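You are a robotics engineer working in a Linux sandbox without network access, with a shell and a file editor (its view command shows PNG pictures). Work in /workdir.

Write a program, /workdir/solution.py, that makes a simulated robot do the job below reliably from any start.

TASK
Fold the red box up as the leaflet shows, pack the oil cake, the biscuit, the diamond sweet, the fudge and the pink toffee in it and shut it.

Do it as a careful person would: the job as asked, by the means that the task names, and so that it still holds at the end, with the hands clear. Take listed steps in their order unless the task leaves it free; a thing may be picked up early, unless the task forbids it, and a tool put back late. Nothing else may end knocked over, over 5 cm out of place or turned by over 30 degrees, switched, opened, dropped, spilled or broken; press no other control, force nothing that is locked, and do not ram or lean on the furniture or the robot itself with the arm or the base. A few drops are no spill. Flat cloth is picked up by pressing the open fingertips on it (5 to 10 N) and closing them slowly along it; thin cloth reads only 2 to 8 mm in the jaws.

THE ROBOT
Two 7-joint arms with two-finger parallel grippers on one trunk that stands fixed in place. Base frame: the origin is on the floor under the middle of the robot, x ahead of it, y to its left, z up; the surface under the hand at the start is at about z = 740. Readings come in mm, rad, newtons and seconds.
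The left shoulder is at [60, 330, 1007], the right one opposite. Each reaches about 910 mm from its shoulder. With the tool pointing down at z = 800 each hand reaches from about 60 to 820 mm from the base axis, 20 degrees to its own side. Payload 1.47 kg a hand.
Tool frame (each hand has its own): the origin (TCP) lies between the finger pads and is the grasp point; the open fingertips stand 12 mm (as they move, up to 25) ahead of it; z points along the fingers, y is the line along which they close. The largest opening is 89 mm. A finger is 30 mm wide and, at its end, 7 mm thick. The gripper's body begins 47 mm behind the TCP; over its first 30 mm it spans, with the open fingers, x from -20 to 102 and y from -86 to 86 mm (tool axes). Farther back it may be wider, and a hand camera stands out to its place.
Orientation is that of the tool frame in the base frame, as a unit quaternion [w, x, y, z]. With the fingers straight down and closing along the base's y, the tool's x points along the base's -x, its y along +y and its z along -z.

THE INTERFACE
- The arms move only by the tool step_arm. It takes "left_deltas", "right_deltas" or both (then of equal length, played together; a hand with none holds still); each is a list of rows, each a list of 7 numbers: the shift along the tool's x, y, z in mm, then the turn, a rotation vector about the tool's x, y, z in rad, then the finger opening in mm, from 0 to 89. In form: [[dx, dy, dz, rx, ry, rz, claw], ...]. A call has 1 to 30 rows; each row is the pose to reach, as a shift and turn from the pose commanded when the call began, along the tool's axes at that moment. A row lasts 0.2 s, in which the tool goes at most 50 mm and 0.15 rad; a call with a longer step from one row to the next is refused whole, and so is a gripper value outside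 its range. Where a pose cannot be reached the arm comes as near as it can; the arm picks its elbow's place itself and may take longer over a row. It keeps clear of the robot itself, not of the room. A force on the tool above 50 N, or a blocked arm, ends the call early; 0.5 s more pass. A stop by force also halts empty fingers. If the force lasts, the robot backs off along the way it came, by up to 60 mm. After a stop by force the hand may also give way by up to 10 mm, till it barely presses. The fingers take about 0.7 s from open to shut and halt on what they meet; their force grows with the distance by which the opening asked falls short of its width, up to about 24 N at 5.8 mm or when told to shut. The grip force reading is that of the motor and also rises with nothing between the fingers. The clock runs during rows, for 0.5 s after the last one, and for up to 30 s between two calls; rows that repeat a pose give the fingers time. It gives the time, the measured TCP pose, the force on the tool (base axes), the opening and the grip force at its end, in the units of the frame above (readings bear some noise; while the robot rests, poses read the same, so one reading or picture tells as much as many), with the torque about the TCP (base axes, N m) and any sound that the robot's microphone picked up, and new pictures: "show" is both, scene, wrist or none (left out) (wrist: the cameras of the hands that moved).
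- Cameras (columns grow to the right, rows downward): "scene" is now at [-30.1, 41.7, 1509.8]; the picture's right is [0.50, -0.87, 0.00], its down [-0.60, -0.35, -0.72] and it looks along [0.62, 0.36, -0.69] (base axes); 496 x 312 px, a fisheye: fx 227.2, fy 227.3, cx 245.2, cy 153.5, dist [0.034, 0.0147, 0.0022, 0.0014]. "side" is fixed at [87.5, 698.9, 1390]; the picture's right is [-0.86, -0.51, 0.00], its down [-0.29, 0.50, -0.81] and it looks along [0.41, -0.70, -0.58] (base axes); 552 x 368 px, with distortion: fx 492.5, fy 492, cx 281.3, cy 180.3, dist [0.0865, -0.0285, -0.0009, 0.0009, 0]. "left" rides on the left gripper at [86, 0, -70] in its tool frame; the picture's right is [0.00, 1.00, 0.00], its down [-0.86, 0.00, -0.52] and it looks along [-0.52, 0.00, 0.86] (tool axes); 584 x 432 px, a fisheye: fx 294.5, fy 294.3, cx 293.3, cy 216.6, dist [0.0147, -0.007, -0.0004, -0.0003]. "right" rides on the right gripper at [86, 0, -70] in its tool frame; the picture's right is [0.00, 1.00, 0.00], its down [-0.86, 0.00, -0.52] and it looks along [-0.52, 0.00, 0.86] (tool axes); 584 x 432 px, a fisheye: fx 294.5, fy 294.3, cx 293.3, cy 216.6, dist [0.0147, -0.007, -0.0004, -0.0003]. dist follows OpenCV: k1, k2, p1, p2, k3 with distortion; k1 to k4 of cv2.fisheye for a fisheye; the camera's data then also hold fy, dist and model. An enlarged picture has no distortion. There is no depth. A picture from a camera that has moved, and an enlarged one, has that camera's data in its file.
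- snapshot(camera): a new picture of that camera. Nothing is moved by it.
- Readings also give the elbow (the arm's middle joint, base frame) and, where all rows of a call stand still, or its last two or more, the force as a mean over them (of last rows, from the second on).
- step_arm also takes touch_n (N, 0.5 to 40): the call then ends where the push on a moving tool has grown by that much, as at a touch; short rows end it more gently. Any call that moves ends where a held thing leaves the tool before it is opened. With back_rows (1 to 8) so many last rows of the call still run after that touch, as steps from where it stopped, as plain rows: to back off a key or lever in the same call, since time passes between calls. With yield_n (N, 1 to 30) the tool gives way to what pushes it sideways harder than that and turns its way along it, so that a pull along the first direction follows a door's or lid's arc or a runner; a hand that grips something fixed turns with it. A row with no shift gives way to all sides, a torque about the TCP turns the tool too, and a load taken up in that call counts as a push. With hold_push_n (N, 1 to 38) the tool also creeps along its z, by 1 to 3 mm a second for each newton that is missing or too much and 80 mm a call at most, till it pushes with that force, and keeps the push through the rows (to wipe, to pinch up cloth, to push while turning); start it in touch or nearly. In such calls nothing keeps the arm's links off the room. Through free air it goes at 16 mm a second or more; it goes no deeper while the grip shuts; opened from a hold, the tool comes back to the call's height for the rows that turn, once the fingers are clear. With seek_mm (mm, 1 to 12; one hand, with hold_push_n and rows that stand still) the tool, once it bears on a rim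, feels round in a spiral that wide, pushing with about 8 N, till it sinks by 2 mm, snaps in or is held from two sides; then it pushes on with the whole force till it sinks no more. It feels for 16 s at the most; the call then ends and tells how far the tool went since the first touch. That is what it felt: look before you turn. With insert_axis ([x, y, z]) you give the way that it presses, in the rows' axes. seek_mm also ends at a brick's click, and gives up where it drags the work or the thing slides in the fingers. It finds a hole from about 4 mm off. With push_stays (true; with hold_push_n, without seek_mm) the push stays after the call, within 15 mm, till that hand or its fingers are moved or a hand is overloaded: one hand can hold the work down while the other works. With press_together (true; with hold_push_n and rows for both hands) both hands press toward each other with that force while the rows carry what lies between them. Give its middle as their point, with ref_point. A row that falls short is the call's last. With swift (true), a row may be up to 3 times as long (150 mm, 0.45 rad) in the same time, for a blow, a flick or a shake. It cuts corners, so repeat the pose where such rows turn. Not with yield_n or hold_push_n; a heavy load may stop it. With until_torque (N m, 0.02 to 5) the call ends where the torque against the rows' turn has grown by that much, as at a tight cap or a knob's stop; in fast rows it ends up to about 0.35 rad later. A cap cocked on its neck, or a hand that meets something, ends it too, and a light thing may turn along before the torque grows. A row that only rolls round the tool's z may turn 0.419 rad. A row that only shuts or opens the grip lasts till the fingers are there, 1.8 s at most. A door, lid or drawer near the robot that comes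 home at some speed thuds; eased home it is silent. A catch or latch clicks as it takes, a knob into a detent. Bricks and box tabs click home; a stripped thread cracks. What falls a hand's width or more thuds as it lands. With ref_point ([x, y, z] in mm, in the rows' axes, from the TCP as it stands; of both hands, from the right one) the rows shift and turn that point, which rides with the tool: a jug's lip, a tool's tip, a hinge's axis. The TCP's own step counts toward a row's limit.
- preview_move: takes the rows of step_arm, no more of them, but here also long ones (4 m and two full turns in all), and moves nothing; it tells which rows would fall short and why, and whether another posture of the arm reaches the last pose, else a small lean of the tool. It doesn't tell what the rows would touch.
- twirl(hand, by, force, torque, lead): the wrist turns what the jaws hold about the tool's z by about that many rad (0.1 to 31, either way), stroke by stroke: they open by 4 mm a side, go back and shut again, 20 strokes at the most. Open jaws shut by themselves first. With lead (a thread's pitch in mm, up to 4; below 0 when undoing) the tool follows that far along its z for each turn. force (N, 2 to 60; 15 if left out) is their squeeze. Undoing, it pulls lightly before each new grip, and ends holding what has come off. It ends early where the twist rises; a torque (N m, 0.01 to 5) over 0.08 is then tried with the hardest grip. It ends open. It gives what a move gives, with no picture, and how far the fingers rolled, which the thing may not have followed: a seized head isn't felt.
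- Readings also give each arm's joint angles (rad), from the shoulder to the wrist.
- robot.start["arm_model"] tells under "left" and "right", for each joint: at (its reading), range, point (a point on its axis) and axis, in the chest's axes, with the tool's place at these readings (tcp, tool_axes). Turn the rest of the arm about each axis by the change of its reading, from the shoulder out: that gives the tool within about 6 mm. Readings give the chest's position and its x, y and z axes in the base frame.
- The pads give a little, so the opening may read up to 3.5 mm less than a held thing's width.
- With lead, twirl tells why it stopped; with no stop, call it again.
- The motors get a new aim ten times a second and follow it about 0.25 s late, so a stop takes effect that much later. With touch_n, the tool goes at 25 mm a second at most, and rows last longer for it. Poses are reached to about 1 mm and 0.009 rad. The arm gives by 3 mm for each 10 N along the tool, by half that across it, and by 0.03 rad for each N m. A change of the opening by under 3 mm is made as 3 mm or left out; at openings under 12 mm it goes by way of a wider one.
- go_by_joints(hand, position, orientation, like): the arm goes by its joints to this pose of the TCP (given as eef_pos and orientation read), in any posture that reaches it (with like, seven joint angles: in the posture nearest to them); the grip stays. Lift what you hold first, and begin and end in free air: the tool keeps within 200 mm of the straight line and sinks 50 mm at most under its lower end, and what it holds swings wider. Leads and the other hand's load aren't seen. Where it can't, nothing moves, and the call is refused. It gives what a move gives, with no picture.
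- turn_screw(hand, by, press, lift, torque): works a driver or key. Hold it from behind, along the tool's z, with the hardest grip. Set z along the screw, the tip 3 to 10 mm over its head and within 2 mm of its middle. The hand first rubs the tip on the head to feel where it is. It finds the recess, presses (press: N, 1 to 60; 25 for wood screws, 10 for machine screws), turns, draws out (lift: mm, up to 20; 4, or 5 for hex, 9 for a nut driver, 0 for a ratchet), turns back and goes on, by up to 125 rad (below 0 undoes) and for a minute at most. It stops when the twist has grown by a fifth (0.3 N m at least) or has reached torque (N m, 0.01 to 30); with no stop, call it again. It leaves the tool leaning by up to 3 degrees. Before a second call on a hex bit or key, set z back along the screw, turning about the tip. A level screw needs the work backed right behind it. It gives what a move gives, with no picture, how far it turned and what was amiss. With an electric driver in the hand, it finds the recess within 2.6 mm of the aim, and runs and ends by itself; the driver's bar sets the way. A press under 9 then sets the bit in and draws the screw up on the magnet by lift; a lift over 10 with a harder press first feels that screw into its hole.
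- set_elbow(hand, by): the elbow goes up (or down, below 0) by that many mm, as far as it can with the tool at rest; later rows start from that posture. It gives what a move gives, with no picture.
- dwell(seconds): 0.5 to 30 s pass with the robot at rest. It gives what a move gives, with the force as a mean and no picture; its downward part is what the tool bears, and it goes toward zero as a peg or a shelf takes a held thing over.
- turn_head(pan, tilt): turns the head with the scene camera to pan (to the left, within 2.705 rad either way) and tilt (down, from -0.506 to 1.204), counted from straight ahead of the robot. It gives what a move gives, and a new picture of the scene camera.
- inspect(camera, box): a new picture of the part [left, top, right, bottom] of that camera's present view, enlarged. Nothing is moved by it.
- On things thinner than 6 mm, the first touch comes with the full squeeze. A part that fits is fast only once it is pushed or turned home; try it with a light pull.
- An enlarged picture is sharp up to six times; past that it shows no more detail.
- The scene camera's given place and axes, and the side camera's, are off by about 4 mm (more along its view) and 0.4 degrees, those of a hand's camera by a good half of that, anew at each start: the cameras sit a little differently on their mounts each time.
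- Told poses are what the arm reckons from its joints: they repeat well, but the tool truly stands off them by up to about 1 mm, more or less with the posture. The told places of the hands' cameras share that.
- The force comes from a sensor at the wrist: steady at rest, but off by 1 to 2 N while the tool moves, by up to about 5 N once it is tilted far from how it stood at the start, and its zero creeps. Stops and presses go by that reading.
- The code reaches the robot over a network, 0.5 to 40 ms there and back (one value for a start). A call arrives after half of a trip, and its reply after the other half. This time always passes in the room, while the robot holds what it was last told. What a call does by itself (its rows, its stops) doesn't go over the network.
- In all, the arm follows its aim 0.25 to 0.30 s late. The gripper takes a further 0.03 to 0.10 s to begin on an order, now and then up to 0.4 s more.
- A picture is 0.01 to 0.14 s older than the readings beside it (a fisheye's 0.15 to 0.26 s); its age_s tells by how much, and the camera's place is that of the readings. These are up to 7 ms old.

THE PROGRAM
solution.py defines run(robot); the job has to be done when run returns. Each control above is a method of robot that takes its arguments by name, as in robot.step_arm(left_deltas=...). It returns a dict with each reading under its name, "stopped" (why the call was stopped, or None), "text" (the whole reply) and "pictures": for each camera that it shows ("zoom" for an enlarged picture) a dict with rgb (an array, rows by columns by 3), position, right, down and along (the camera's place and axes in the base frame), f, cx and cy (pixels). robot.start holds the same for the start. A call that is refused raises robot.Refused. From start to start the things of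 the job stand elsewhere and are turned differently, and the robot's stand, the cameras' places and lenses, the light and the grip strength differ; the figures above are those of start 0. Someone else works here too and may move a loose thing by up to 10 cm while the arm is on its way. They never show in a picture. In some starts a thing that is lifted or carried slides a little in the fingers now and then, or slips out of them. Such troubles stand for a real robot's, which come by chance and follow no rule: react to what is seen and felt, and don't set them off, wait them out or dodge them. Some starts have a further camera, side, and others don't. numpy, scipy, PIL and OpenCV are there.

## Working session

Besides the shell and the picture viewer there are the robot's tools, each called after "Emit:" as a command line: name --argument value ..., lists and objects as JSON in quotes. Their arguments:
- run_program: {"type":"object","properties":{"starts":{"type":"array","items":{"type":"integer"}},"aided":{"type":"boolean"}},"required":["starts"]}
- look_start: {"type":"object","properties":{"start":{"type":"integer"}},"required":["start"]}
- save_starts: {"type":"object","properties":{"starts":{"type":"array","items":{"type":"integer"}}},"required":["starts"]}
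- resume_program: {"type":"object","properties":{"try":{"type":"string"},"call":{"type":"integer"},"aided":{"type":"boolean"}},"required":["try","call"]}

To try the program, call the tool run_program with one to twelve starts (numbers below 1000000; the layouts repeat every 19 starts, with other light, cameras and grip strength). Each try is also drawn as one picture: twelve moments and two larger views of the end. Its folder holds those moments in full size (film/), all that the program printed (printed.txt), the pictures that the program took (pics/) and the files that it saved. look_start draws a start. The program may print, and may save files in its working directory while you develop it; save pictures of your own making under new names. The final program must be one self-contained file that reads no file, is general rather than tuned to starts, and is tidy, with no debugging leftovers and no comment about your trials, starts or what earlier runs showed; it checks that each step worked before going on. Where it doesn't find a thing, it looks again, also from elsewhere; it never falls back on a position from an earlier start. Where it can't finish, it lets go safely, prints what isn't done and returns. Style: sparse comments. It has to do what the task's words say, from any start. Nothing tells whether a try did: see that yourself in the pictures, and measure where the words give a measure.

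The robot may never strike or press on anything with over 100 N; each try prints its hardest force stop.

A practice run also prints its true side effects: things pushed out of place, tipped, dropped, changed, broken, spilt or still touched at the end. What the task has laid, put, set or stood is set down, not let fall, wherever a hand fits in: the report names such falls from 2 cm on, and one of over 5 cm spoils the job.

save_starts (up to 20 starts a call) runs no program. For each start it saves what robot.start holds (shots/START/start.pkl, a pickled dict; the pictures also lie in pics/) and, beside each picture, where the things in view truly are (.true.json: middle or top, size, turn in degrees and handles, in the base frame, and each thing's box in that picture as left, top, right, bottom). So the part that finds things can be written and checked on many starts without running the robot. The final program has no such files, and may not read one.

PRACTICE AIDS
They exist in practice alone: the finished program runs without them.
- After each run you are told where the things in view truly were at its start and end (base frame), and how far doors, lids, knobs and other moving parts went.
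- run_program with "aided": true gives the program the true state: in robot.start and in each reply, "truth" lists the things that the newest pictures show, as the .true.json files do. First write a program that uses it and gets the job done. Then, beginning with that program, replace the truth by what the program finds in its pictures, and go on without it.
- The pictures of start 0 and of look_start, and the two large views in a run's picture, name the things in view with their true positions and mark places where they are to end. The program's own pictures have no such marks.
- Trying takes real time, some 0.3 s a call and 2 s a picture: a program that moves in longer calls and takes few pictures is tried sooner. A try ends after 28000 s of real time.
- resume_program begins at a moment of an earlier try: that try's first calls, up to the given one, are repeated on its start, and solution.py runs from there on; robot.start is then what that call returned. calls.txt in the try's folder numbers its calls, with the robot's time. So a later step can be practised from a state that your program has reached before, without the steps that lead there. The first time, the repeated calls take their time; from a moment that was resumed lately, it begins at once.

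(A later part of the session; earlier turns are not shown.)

```bash
cd /workdir && cat src/1_model.py src/3_plan.py src/4_poses.py
```

```text
"""Folds the red mailer box, packs the five sweets in it and shuts it.

Box frame: origin on the table under the middle of the box's floor, +y toward the lid, z up.
A place is (x, y, yaw) on the table, a pose is (position, rotation, finger opening).
Lengths are in mm, angles in degrees.
"""
import re
from collections import namedtuple
from contextlib import contextmanager, suppress

import cv2
import numpy as np
from scipy.ndimage import distance_transform_edt, map_coordinates
from scipy.optimize import least_squares
from scipy.spatial.transform import Rotation

TABLE = 740.0
DOWN = np.diag([-1.0, 1.0, -1.0])
FACING = np.diag([1.0, -1.0, -1.0])
ACROSS = np.array([[0, 1, 0], [1, 0, 0], [0, 0, -1.0]])
SHOULDERS = {'left': np.array([60, 330, 1007.0]), 'right': np.array([60, -330, 1007.0])}
WRIST = 247


class Unfinished(Exception):
    pass


class Stopped(Unfinished):
    pass


def vec(*values):
    return np.array(values, float)


def spin(rotvec):
    return Rotation.from_rotvec(np.radians(rotvec)).as_matrix()


def rx(a):
    return spin([a, 0, 0])


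def ry(a):
    return spin([0, a, 0])


def rz(a):
    return spin([0, 0, a])


def cos_sin(a):
    return np.cos(np.radians(a)), np.sin(np.radians(a))


def bearing(v):
    return np.degrees(np.arctan2(v[1], v[0]))


def wrap(a, middle=0.0, period=360):
    return (a - middle + period / 2) % period - period / 2 + middle


def placed(points, place):
    return points @ rz(place[2]).T + vec(place[0], place[1], TABLE)


def unplaced(points, place):
    return (points - vec(place[0], place[1], TABLE)) @ rz(place[2])


def spread(points, places):
    """The points as they lie at each of the places."""
    c, s = (v[:, None] for v in cos_sin(places[:, 2]))
    x, y = np.transpose(points)[:2]
    return np.stack([places[:, :1] + c * x - s * y, places[:, 1:2] + s * x + c * y], -1)


# ---------------------------------------------------------------- the card

def mirrored(half):
    return half + [(-x, y) for x, y in half[::-1]]


def card_panels():
    """Per panel: its parent, a point on its crease, the axis of its fold, its outline in the flat blank."""
    panels = {
        'floor': (None, (0, -83), (1, 0), mirrored([(81.5, -81.5), (81.5, 81.5)])),
        'back': ('floor', (0, 81.5), (1, 0), mirrored([(81.5, 81.5), (81.5, 131.5)])),
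        'lid': ('back', (0, 131.5), (1, 0), mirrored([(77, 131.5), (77, 285)])),
        'tuck': ('lid', (0, 285), (1, 0), mirrored([(71.5, 285), (60.5, 326.5)])),
        'front': ('floor', (0, -81.5), (-1, 0), mirrored([(81.5, -131.2), (81.5, -81.5)])),
        'top': ('front', (0, -131.2), (-1, 0), mirrored([(78, -138), (78, -131.2)])),
        'inner': ('top', (0, -138), (-1, 0),
                  mirrored([(29, -185), (31, -187.5), (59, -187.5), (61, -185), (75, -185), (78, -138)])),
    }
    side = [(81.5, -78.5), (131, -78.5), (131, 78.5), (81.5, 78.5)]
    wing = [(77, 137.5), (93, 145.5), (106.5, 161.5), (118.5, 184), (118.5, 262), (77, 278)]
    ear = [(85.5, 78), (129.2, 78), (129.2, 115), (120, 136.4), (85.5, 136.4)]
    for s in (1, -1):
        panels['side', s] = ('floor', (81.5 * s, 0), (0, -s), [(s * x, y) for x, y in side][::s])
        panels['wing', s] = ('lid', (77 * s, 0), (0, -s), [(s * x, y) for x, y in wing][::s])
        for e in (1, -1):
            panels['ear', s, e] = (('side', s), (0, 78 * e), (e, 0), [(s * x, e * y) for x, y in ear][::s * e])
    return panels


PANELS = card_panels()


def frame(name, folds):
    """Rotation and shift that take a panel from the flat blank to where the folds put it."""
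    if name is None:
        return np.eye(3), np.zeros(3)
    parent, point, axis, _ = PANELS[name]
    rot, shift = frame(parent, folds)
    if not folds.get(name):
        return rot, shift
    point, turn = vec(*point, 1.5), spin(vec(*axis, 0) * folds[name])
    return rot @ turn, rot @ (point - turn @ point) + shift


def folded(name, points, folds):
    rot, shift = frame(name, folds)
    return points @ rot.T + shift


def lifted(outline, height):
    return np.insert(np.array(outline, float), 2, height, 1)


def card_shapes(folds):
    return [folded(name, lifted(panel[3], 3), folds) for name, panel in PANELS.items()]


def rim(outline, gap):
    """Points along an anticlockwise outline, with their outward normals."""
    points, normals = [], []
    for a, b in zip(np.array(outline, float), np.roll(outline, -1, 0)):
        length = np.linalg.norm(b - a)
        n = max(1, round(length / gap))
        points += [a + (b - a) * (i + 0.5) / n for i in range(n)]
        normals += [vec(b[1] - a[1], a[0] - b[0]) / length] * n
    return np.array(points), np.array(normals)


RIMS = {name: rim(panel[3], 7) for name, panel in PANELS.items()}


# ---------------------------------------------------------------- the sweets

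def oblong(half_x, low, high):
    return np.array(mirrored([(half_x, low), (half_x, high)]), float)


def disc(radius):
    return radius * np.transpose(cos_sin(np.arange(0, 360, 22.5)))


# The jaws close along an outline's y. give is in mm per N, a tone is counted from that of the table.
Sweet = namedtuple('Sweet', 'outline height period grip give slot tone tolerance')
SWEETS = {
    'oil cake': Sweet(disc(23.5), 29, 15, 40, 1.2, (-41, 19, 191), (0.48, -0.36, -0.95), (0.14, 0.22, 0.5)),
    'biscuit': Sweet(disc(24.5), 16, 15, 47.3, 0.27, (-21, -33, 259), (0.25, -0.9, -0.55), (0.17, 0.35, 0.9)),
    'diamond sweet': Sweet(vec((24.3, 15.9), (-10.4, 15.9), (-24.3, -15.9), (10.4, -15.9)), 17, 180, 30.1, 0.27,
                           (6, 27, 204), (0.02, -0.09, 0.1), (0.08, 0.07, 0.42)),
    'fudge': Sweet(oblong(22, -15, 15), 20, 180, 28.3, 0.27, (38, -29, 178), (0.13, 0.03, -1.2), (0.17, 0.21, 0.55)),
    'pink toffee': Sweet(oblong(17, -17, 17), 18, 90, 32.3, 0.27, (47, 29, 180), (0.3, 0.2, -0.1), (0.14, 0.1, 0.45)),
}
BOARD, BOARD_TOP = oblong(75, -120, 120), 8
INSIDE, WALLS = oblong(71, -64, 68), oblong(79, -73, 77)


# ---------------------------------------------------------------- where to work

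BLANK = np.vstack([rim(panel[3], 25)[0] for panel in PANELS.values()])
OVERSTROKE = 1.5  # fingertips grip the card no better than the table does, so it lags behind them
TRAY = rim(PANELS['floor'][3], 25)[0]

# Ground that the card covers, ground that the hands sweep, and where the wrists have to go.
FOLDING = (BLANK, [(-30, -218), (0, -218), (30, -218), (-200, -70), (-200, 0), (-200, 70), (-165, 160), (-165, -160)],
           {'left': [(150, 0, 270), (207, -15, 240), (0, -55, 275), (-20, -85, 245), (0, -78, 320)],
            'right': [(-233, 15, 276), (134, 223, 275), (-20, 115, 245)]})
PACKING = (np.vstack([TRAY, TRAY + (0, 200)]), [(-70, -125), (0, -125), (70, -125), (-140, -80), (-140, 80), (-150, 250)],
           {'left': [(-41, 19, 337), (6, 27, 337)],
            'right': [(168, 277, 376), (108, 195, 310), (-167, 500, 377), (0, 20, 320)]})


class Ground:
    """What stands around the flat blank, as the scene camera sees it."""

    def __init__(self, pic, place):
        self.view = view = TopView(pic, (600, -200), 600, 5)
        self.corner = view.cells[0, 0].copy()
        x, y = np.moveaxis(view.cells, -1, 0)
        card = (cv2.dilate(view.cover(card_shapes({}), place), np.ones((7, 7))) > 0) & (view.rgb.argmax(2) == 0)
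        high, low = view.rgb.max(2), view.rgb.min(2)
        coloured = (high - low > 0.45 * high + 5) & ~card
        things = cv2.dilate(cv2.erode(np.uint8(coloured), np.ones((3, 3))), np.ones((5, 5)))
        drawings = self.drawings(is_red(view.rgb) & ~card, (high > 80) & ~coloured)
        self.edge = self.near_edge(view.rgb[..., 1], ~card & (np.abs(y + 150) < 300))
        things[x < np.polyval(self.edge, y) + 15] = 0
        blocked = (things > 0) | (distance_transform_edt(drawings == 0) * view.cell < 55) & drawings.any()
        self.room = (distance_transform_edt(~blocked) - distance_transform_edt(blocked)) * view.cell

    @staticmethod
    def drawings(red, paper):
        """The hull of the leaflet's red drawings."""
        count, labels = cv2.connectedComponents(cv2.morphologyEx(np.uint8(red), cv2.MORPH_OPEN, np.ones((3, 3))))
        hull = np.zeros(red.shape, np.uint8)
        for label in range(1, count):
            blob = np.uint8(labels == label)
            ring = cv2.dilate(blob, np.ones((9, 9))) > cv2.dilate(blob, np.ones((5, 5)))
            if blob.sum() > 20 and paper[ring].mean() > 0.35:
                hull |= blob
        if hull.any():
            cv2.fillConvexPoly(hull, cv2.convexHull(cv2.findNonZero(hull)), 1)
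        return hull

    def near_edge(self, light, usable):
        """Slope and offset of the line x(y) at which the dark floor ends."""
        x, y = np.moveaxis(self.view.cells[:, 2:-2], -1, 0)
        rise = np.clip(light[:, 4:] - light[:, :-4], 0, 90) * (usable[:, 4:] & usable[:, :-4])
        lines = []
        for slope in np.linspace(-0.15, 0.15, 13):
            support, offsets = np.histogram(x - slope * y, np.arange(152.5, 400, 5), weights=rise)
            lines.append((support.max(), slope, offsets[support.argmax()] + 2.5))
        return max(lines)[1:]

    def overlap(self, points, places, margin):
        """How far the points come within the margin of something, at each of the places."""
        columns, rows = np.moveaxis(spread(points, places) - self.corner, -1, 0) / self.view.cell
        return np.maximum(margin - map_coordinates(self.room, [rows, columns], order=1, mode='nearest'), 0)

    def cost(self, work, places):
        card, hands, wrists = work
        total = (((places - (450, -130, 180)) / (15, 25, 2)) ** 2).sum(1)
        for points, margin, weight in ((card, 0, 0.3), (card, 20, 0.02), (hands, 0, 2), (hands, 25, 0.05)):
            total += weight * self.overlap(points, places, margin).max(1) ** 2
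        total += np.maximum(np.polyval(self.edge, places[:, 1]) + 150 - places[:, 0], 0) ** 2 / 4
        for hand, points in wrists.items():
            level = np.linalg.norm(spread(points, places) - SHOULDERS[hand][:2], axis=2)
            span = np.hypot(level, TABLE + np.array(points)[:, 2] - SHOULDERS[hand][2])
            total += (np.maximum(span - 675, 0) ** 2 / 8 + np.maximum(255 - span, 0) ** 2 / 4).sum(1)
        return total

    def best(self, work):
        places = np.mgrid[360:540:10, -330:-40:6, 168:204:4].reshape(3, -1).T.astype(float)
        return places[self.cost(work, places).argmin()]

    def route(self, start, goal):
        """Places along which the blank slides from start to goal, bent around what is in the way."""
        def bent(x):
            return np.vstack([start, x.reshape(-1, 3), goal])

        def strain(x):
            stretch = np.diff(bent(x), axis=0) * (1, 1, 2)
            return np.r_[stretch.ravel(), self.overlap(BLANK, bent(x)[1:-1], 35).max(1)]

        return bent(least_squares(strain, np.linspace(start, goal, 14)[1:-1].ravel(), max_nfev=60).x)


# ---------------------------------------------------------------- poses in the box frame

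AWAY = (vec(0, 400, 300), DOWN, 89)


def reach(opening):
    """How far the fingertips stand ahead of the TCP."""
    return np.interp(opening, [0, 15, 30, 50, 70, 89], [24.7, 25.1, 25.0, 22.8, 18.8, 12.2])


def tip_at(point, rot, opening, x=0, y=0):
    """The pose that puts the point (x, y) of the fingertips' plane there."""
    return point - rot @ vec(x, y, reach(opening)), rot, opening


def raised(pose, height):
    return pose[0] + vec(0, 0, height), pose[1], pose[2]


def withdrawn(pose, distance):
    return pose[0] - pose[1][:, 2] * distance, pose[1], pose[2]


def between(a, b, t):
    turn = Rotation.from_matrix(a[1].T @ b[1]).as_rotvec()
    return a[0] + (b[0] - a[0]) * t, a[1] @ Rotation.from_rotvec(turn * t).as_matrix(), b[2]


def at_wall(azimuth, poses):
    """Poses made for the wall at +x, carried over to the wall at this azimuth."""
    turn, flip = rz(azimuth), rz(180 if azimuth else 0)
    return [(turn @ position, turn @ rot @ flip, opening) for position, rot, opening in poses]


def finger(x, z, tilt, opening, pad=0, y=0, lean=0):
    """Fingers that close along x and lean toward +x; pad picks the outer (1) or the inner (-1) one."""
    return tip_at(vec(x, y, z), rx(-lean) @ ry(tilt) @ ACROSS, opening, y=pad * opening / 2)


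def holder(end, x, y, opening, lean=25):
    """Fingertips' corners on the box's floor, the hand leaning toward the lid (1) or the front (-1)."""
    return tip_at(vec(x, y, 3), rz(90 - 90 * end) @ rx(-lean) @ ACROSS, opening, x=15)


def behind_wall(radius, angle, gap):
    c, s = cos_sin(angle)
    return 81.5 + radius * c + gap * s, 1.5 + radius * s - gap * c


def crease_path():
    """Under a side that stands a little open, then over with it far past upright, for it springs back."""
    under = [(72, 24, 12), (68, 8, 15), (62, 5, 17), (55, 5, 17), (51, 6, 17), (48, 10, 17), (45, 15, 17),
             (40.5, 21, 17), (34.5, 26, 17), (27.5, 30, 18), (17.5, 33, 20)]
    path = [finger(81.5 + x, z, tilt, 0, y=-15) for x, z, tilt in under]
    for a in [*np.linspace(90, 149, 6), *[152] * 55]:
        gap = np.interp(a, (90, 105, 120, 135, 150), (4, 0, -2, -3, -4))
        path.append(finger(*behind_wall(38, a, gap), np.interp(a, (90, 140), (23, 36)), 0, y=-15))
    path += [finger(*behind_wall(40, a, 12), 30, 0, y=-15) for a in (125, 105, 85)]
    return path + [finger(115, 50, 20, 0), finger(125, 90, 10, 0)]


def ear_path(side, end):
    """One finger sweeps the ear inward, and the jaws pinch it against its side wall."""
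    def at(x, y, z=19, opening=24):
        return finger(side * (81.5 + x), z, 0, opening, -side, end * (78 + y), end * 20)

    path = [at(41, 52, 91), at(41, 52, 66), at(41, 52, 40), at(41, 52), at(22, 57)]
    for a in np.arange(12.5, 126, 12.5):
        c, s = cos_sin(a)
        radius = np.interp(a, (0, 70, 100), (43, 44, 42))
        x = np.interp(a, (0, 60, 70, 100), (13, 8.3, 8, 1)) - radius * s + 1.5 * c
        path.append(at(x, radius * c + 1.5 * s + 14, 19, max(24, np.interp(a, (75, 110), (14, 4)) - x)))
    path += [at(-29, -17, 19, 33), at(-26, -22, 19, 29)] + [at(-23, -24, 19, 26)] * 10
    return path + [at(-31, -14, 19, 36), at(-38, 2, 19, 46), at(-38, 20, 19, 56), at(-36, 32, 33, 56), at(-36, 36, 92, 56)]


def scoop_path(edge, z):
    """Drags the front flap's edge up, slips a corner of the finger under it and swings the flap up."""
    def pad(x, height, tilt, roll, yaw):
        return tip_at(vec(x, -15, height), rz(yaw) @ rx(-roll) @ ry(tilt) @ ACROSS, 40, -15, 20)

    x = edge - 3.6
    path = [pad(edge - 3.6 * t * t, z + 26 * t, 6 + 4 * t, 0, -4 * t) for t in (0.15, 0.4, 0.7, 1, 1, 1)]
    path += [pad(x, 24, 10 + 15 * t, 25 * t, -4) for t in (0.25, 0.5, 0.75, 1, 1, 1)]
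    path += [pad(x + 6 * t * t, 24, 25, 25, -4 + 26 * t) for t in (0.25, 0.5, 0.75, 1, 1, 1)]
    for a in (18, 24, 29, 35, 35, 35, 40, 46, 51, 57, 62, 62, 62):
        c, s = cos_sin(a)
        path.append(pad(83.5 + 98.5 * c, 98.5 * s - 2, 25, 25, 22))
    return path, [pad(161, 90, 25, 20, 15), pad(196, 80, 25, 10, 5), pad(211, 60, 25, 0, 0)]


def roll_path():
    """Raises the front wall, rolls its inner half over the ears and pinches it home."""
    path = [finger(205, 30, 25, 0), finger(190, 16, 25, 0), finger(178, 16, 25, 0)]
    for a, gap in ((26, 14), (38, 13), (50, 12), (64, 10), (78, 8), (90, 5), (100, 2)):
        path.append(finger(*behind_wall(88, a, gap), 25, 0))
    over = [(60, 82, 25, 25), (51, 74, 25, 50), (44, 64, 22, 62), (40, 54, 20, 58), (39, 47, 16, 50), (39, 41, 12, 47),
            (42, 33, 9, 42), (42, 33, 9, 42), (46, 26, 6, 38), (49, 15, 3, 35), (53, 7, 0, 30), (55, 5.5, 0, 28)]
    path += [finger(*waypoint, pad=-1) for waypoint in over]
    return path + [finger(73, 5.5, 0, 18), finger(78, 6, 0, 8), finger(79, 7.5, 0, 0)]


def wall(z, opening, tilt=0, out=0):
    """Astride the front wall, the tray tipped over its front edge by tilt."""
    position, rot, _ = at_wall(-90, [finger(78 + out, z, 0, opening)])[0]
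    return folded('floor', position, {'floor': tilt}), rx(tilt) @ rot, opening


def flap(name, angle, opening, **folds):
    """Astride a wing or the tuck flap, the hand coming from beyond the lid."""
    x, y, azimuth = 0, 303, 90
    if name != 'tuck':
        slant = np.interp(angle, (0, 30, 90), (10, 15, 45))
        x, y, azimuth = name[1] * np.interp(slant, (10, 45), (103, 100)), 243, 90 - name[1] * slant
    rot, shift = frame(name, {**folds, name: angle})
    return tip_at(rot @ vec(x, y, 1.5) + shift, rot @ rz(azimuth - 90) @ rx(-90) @ DOWN, opening)


def wing_path(side):
    """Sweeps a standing wing inward and holds it nearly flat on the lid, which the table bears."""
    way = [(108, 110), (108, 60), (108, 40), (94, 40), (80, 40), (70, 38), (62, 35), (52, 29), (44, 22), *[(43, 18)] * 45,
           (52, 32), (70, 48), (90, 70), (90, 110)]
    return [finger(side * x, z, 0, 0, y=195) for x, z in way]


def pusher(gap=0, **folds):
    """Closed fingers on the outside of the lid."""
    slope = sum(folds.values())
    pitch = np.interp(slope, (38, 60, 90, 130, 180), (28, 38, 52, 70, 75))
    point = vec(0, 262, -gap - 7 * abs(cos_sin(slope - pitch)[0]))
    return tip_at(folded('lid', point, folds), rx(pitch - 90) @ DOWN, 0)


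def ramp(y, z):
    """Closed fingers that slope over the front wall, to lead the tuck flap in behind it."""
    return tip_at(vec(0, y, z), rx(25) @ rz(180) @ ACROSS, 0, x=-15)


# ---------------------------------------------------------------- poses and room for the sweets

CARRY = 66


def grasp(place, lean, z, opening):
    """Fingertips at this height above the table, the camera on the side of the place's yaw."""
    return tip_at(vec(place[0], place[1], TABLE + z), rz(place[2]) @ ry(lean) @ FACING, opening)


def vantage(point, azimuth, z):
    """A pose from which the left camera sees the point, as nearly from above as the arm reaches."""
    way = point[:2] - 20 * vec(*cos_sin(azimuth)) - SHOULDERS['left'][:2]
    most = np.sqrt(690 ** 2 - (TABLE + z + WRIST - SHOULDERS['left'][2]) ** 2)
    return np.r_[SHOULDERS['left'][:2] + way * min(1, most / np.linalg.norm(way)), TABLE + z], rz(azimuth) @ FACING, 89


def footprint(name, place):
    return spread(SWEETS[name].outline, place[None])[0]


def jaws(opening, thickness):
    return rim(oblong(15, -opening / 2 - thickness, opening / 2 + thickness), 8)[0]


def beyond(points, outline):
    """How far points lie outside a convex outline; below 0 inside it."""
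    on, normals = rim(outline, 500)
    return (points @ normals.T - (on * normals).sum(1)).max(-1)


def crowding(points, outlines):
    return sum(np.maximum(5 - beyond(points, outline).min(-1), 0) ** 2 for outline in outlines)


def jutting(points, outline):
    return np.maximum(beyond(points, outline).max(-1) + 3, 0) ** 2


def best_grasp(sweet, place, others, box):
    """Place, lean and opening of the grasp that is best within reach and clear of the others and of the box."""
    options = []
    for azimuth in wrap(place[2] + np.arange(0, 360, sweet.period), 345):
        at = vec(*place[:2], azimuth)
        in_box = np.r_[unplaced(np.r_[place[:2], 0], box)[:2], azimuth - box[2]]
        for gap in (16, 8) if 190 < azimuth < 480 else ():
            opening = np.ptp(sweet.outline[:, 1]) + gap
            cost = crowding(spread(jaws(opening, 10), at[None]), others) + (abs(azimuth - 270) / 100 - gap / 2)
            if beyond(in_box[:2], WALLS) < 0:
                cost += jutting(spread(jaws(opening, 17), in_box[None]), WALLS) + 100 * (cos_sin(in_box[2])[1] > 0.4)
            for lean in range(-15, 16, 3):
                position, rot, _ = grasp(at, lean, CARRY, opening)
                span = np.linalg.norm(position - WRIST * rot[:, 2] - SHOULDERS['left'])
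                options.append((np.sum(cost) + max(span - 695, 0) ** 2 / 10 + abs(lean) / 3, at, lean, opening))
    return min(options, key=lambda option: option[0])[1:]


def free_slot(sweet, others):
    """The place in the box, nearest to the one meant for the sweet, that leaves room for it and the fingers."""
    slots = np.vstack([sweet.slot, np.mgrid[-51:52:3, -45:49:3, 170:271:20].reshape(3, -1).T])
    body, opening = spread(np.vstack([rim(sweet.outline, 8)[0], (0, 0)]), slots), np.ptp(sweet.outline[:, 1]) + 7
    cost = crowding(body, others) + crowding(spread(jaws(opening, 10), slots), others)
    cost += 5 * jutting(body, INSIDE) + 5 * jutting(spread(jaws(opening, 17), slots), WALLS)
    return slots[np.argmin(cost + np.linalg.norm((slots - sweet.slot) / (10, 10, 30), axis=1))]
```

```bash
cd /workdir && cat src/5_arms.py src/7_run.py
```

```text
# ---------------------------------------------------------------- the robot

class Arms:
    """Plays paths of poses in the base frame, and keeps track of what each hand was last told."""

    def __init__(self, robot):
        self.robot, self.reply = robot, robot.start
        self.aim = {hand: (*self.pose(hand), 89) for hand in SHOULDERS}
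        self.mounts = {camera: np.zeros(6) for camera in ('scene', 'left', 'right')}

    def pose(self, hand):
        w, x, y, z = self.reply[hand + '_orientation']
        return vec(*self.reply[hand + '_eef_pos']), Rotation.from_quat([x, y, z, w]).as_matrix()

    def sync(self, hand):
        self.aim[hand] = (self.pose(hand)[0], *self.aim[hand][1:])

    def fingertip(self, hand, x=0):
        position, rot = self.pose(hand)
        return position + rot @ vec(x, 0, reach(self.aim[hand][2]))

    def force(self, hand):
        return vec(*self.reply.get(hand + '_mean force', self.reply[hand + '_force']))

    def width(self, hand):
        return self.reply[hand + '_gripper_width']

    def is_twisted(self, hand):
        joints = np.degrees(self.reply[hand + '_joint angles'])
        return max(abs(joints[0]), abs(joints[2])) > 140 or abs(joints[4]) > 80

    def picture(self, camera):
        return remounted(self.robot.snapshot(camera=camera)['pictures'][camera], self.mounts[camera])

    def rows(self, paths, stride):
        rows, last = [], self.aim
        for i in range(max(map(len, paths.values()))):
            goal = {hand: path[min(i, len(path) - 1)] for hand, path in paths.items()}
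            count = 1 + int(max(max(np.linalg.norm(pose[0] - last[hand][0]) / stride,
                                    Rotation.from_matrix(last[hand][1].T @ pose[1]).magnitude() / 0.14)
                                for hand, pose in goal.items()))
            rows += [{hand: between(last[hand], goal[hand], (k + 1) / count) for hand in goal} for k in range(count)]
            last = goal
        return rows

    def delta(self, hand, pose):
        position, rot, _ = self.aim[hand]
        return np.r_[rot.T @ (pose[0] - position), Rotation.from_matrix(rot.T @ pose[1]).as_rotvec(), pose[2]].tolist()

    def play(self, paths, stride=45, **options):
        """Runs through the paths; tells whether a touch that was asked for ended them."""
        rows = self.rows(paths, stride)
        while rows:
            size = -(-len(rows) // -(-len(rows) // 30))
            deltas = {hand + '_deltas': [self.delta(hand, row[hand]) for row in rows[:size]] for hand in paths}
            self.reply = self.robot.step_arm(**deltas, **options)
            stop = self.reply['stopped'] or ''
            short = re.search(r'out of reach.*?row (\d+).*?short by ([\d.]+) mm', self.reply['text'])
            if not stop and not short:
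                self.aim.update(rows[size - 1])
                rows = rows[size:]
                continue
            number = re.search(r'in row (\d+)', stop) or short
            rows = rows[int(number.group(1)) - 1 if number else size - 1:]
            for hand in paths:
                self.aim[hand] = (*self.pose(hand), rows[0][hand][2])
            if 'as much as was asked' in stop:
                return True
            if stop and 'left the tool' not in stop or short and float(short.group(2)) > 20:
                raise Stopped(f"a move was stopped ({stop or 'out of reach'})")
            rows = self.rows({hand: [row[hand] for row in rows[bool(short):]] for hand in paths}, stride)
        return False

    def touch(self, hand, pose, force, stride=3):
        """Feels its way toward the pose; tells whether it met something."""
        start = self.aim[hand]
        if not self.play({hand: [pose]}, stride, touch_n=force):
            return False
        way = pose[0] - start[0]
        self.aim[hand] = between(start, pose, (self.pose(hand)[0] - start[0]) @ way / (way @ way))
        return True

    def fly(self, pose):
        """Moves the left hand, rolling it the way round that its wrist allows."""
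        start = self.aim['left']
        azimuth = np.mean([wrap(bearing(rot[:, 0]), 345) for rot in (start[1], pose[1])])
        middle = np.r_[(start[0] + pose[0])[:2] / 2, max(start[0][2], pose[0][2])]
        self.play({'left': [(middle, rz(azimuth) @ FACING, pose[2]), pose, pose, pose]})

    def swing(self, hand, pose):
        """Goes through free air by the joints, to a posture with the elbow up and the roll untangled."""
        position, rot, _ = pose
        sign = 1 if hand == 'right' else -1
        heading = bearing(position - WRIST * rot[:, 2] - SHOULDERS[hand])
        like = np.radians([sign * heading, 20, 0, 110, 0, 75, sign * wrap(heading - bearing(rot[:, 0]))])
        x, y, z, w = Rotation.from_matrix(rot).as_quat().tolist()
        self.reply = self.robot.go_by_joints(hand=hand, position=position.tolist(), orientation=[w, x, y, z], like=like.tolist())
        if self.reply['stopped']:
            self.aim[hand] = (*self.pose(hand), self.aim[hand][2])
            raise Stopped(f"a move was stopped ({self.reply['stopped']})")
        self.aim[hand] = (position, rot, self.aim[hand][2])


def run(robot):
    job = Job(robot)
    steps = [('fold the tray', job.fold_tray),
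             ('fold the lid', lambda: job.attempt("fold the lid's flaps", job.fold_lid)),
             ('find the sweets', job.find_sweets),
             *[(f'pack the {name}', lambda name=name: job.pack(name)) for name in SWEETS],
             ('shut the box', lambda: job.attempt('shut the lid', job.shut))]
    try:
        while steps:
            steps[0][1]()
            steps.pop(0)
    except (Unfinished, robot.Refused) as trouble:
        job.let_go()
        print(f'Gave up: {trouble}. Not done: ' + ', '.join(what for what, _ in steps))
```

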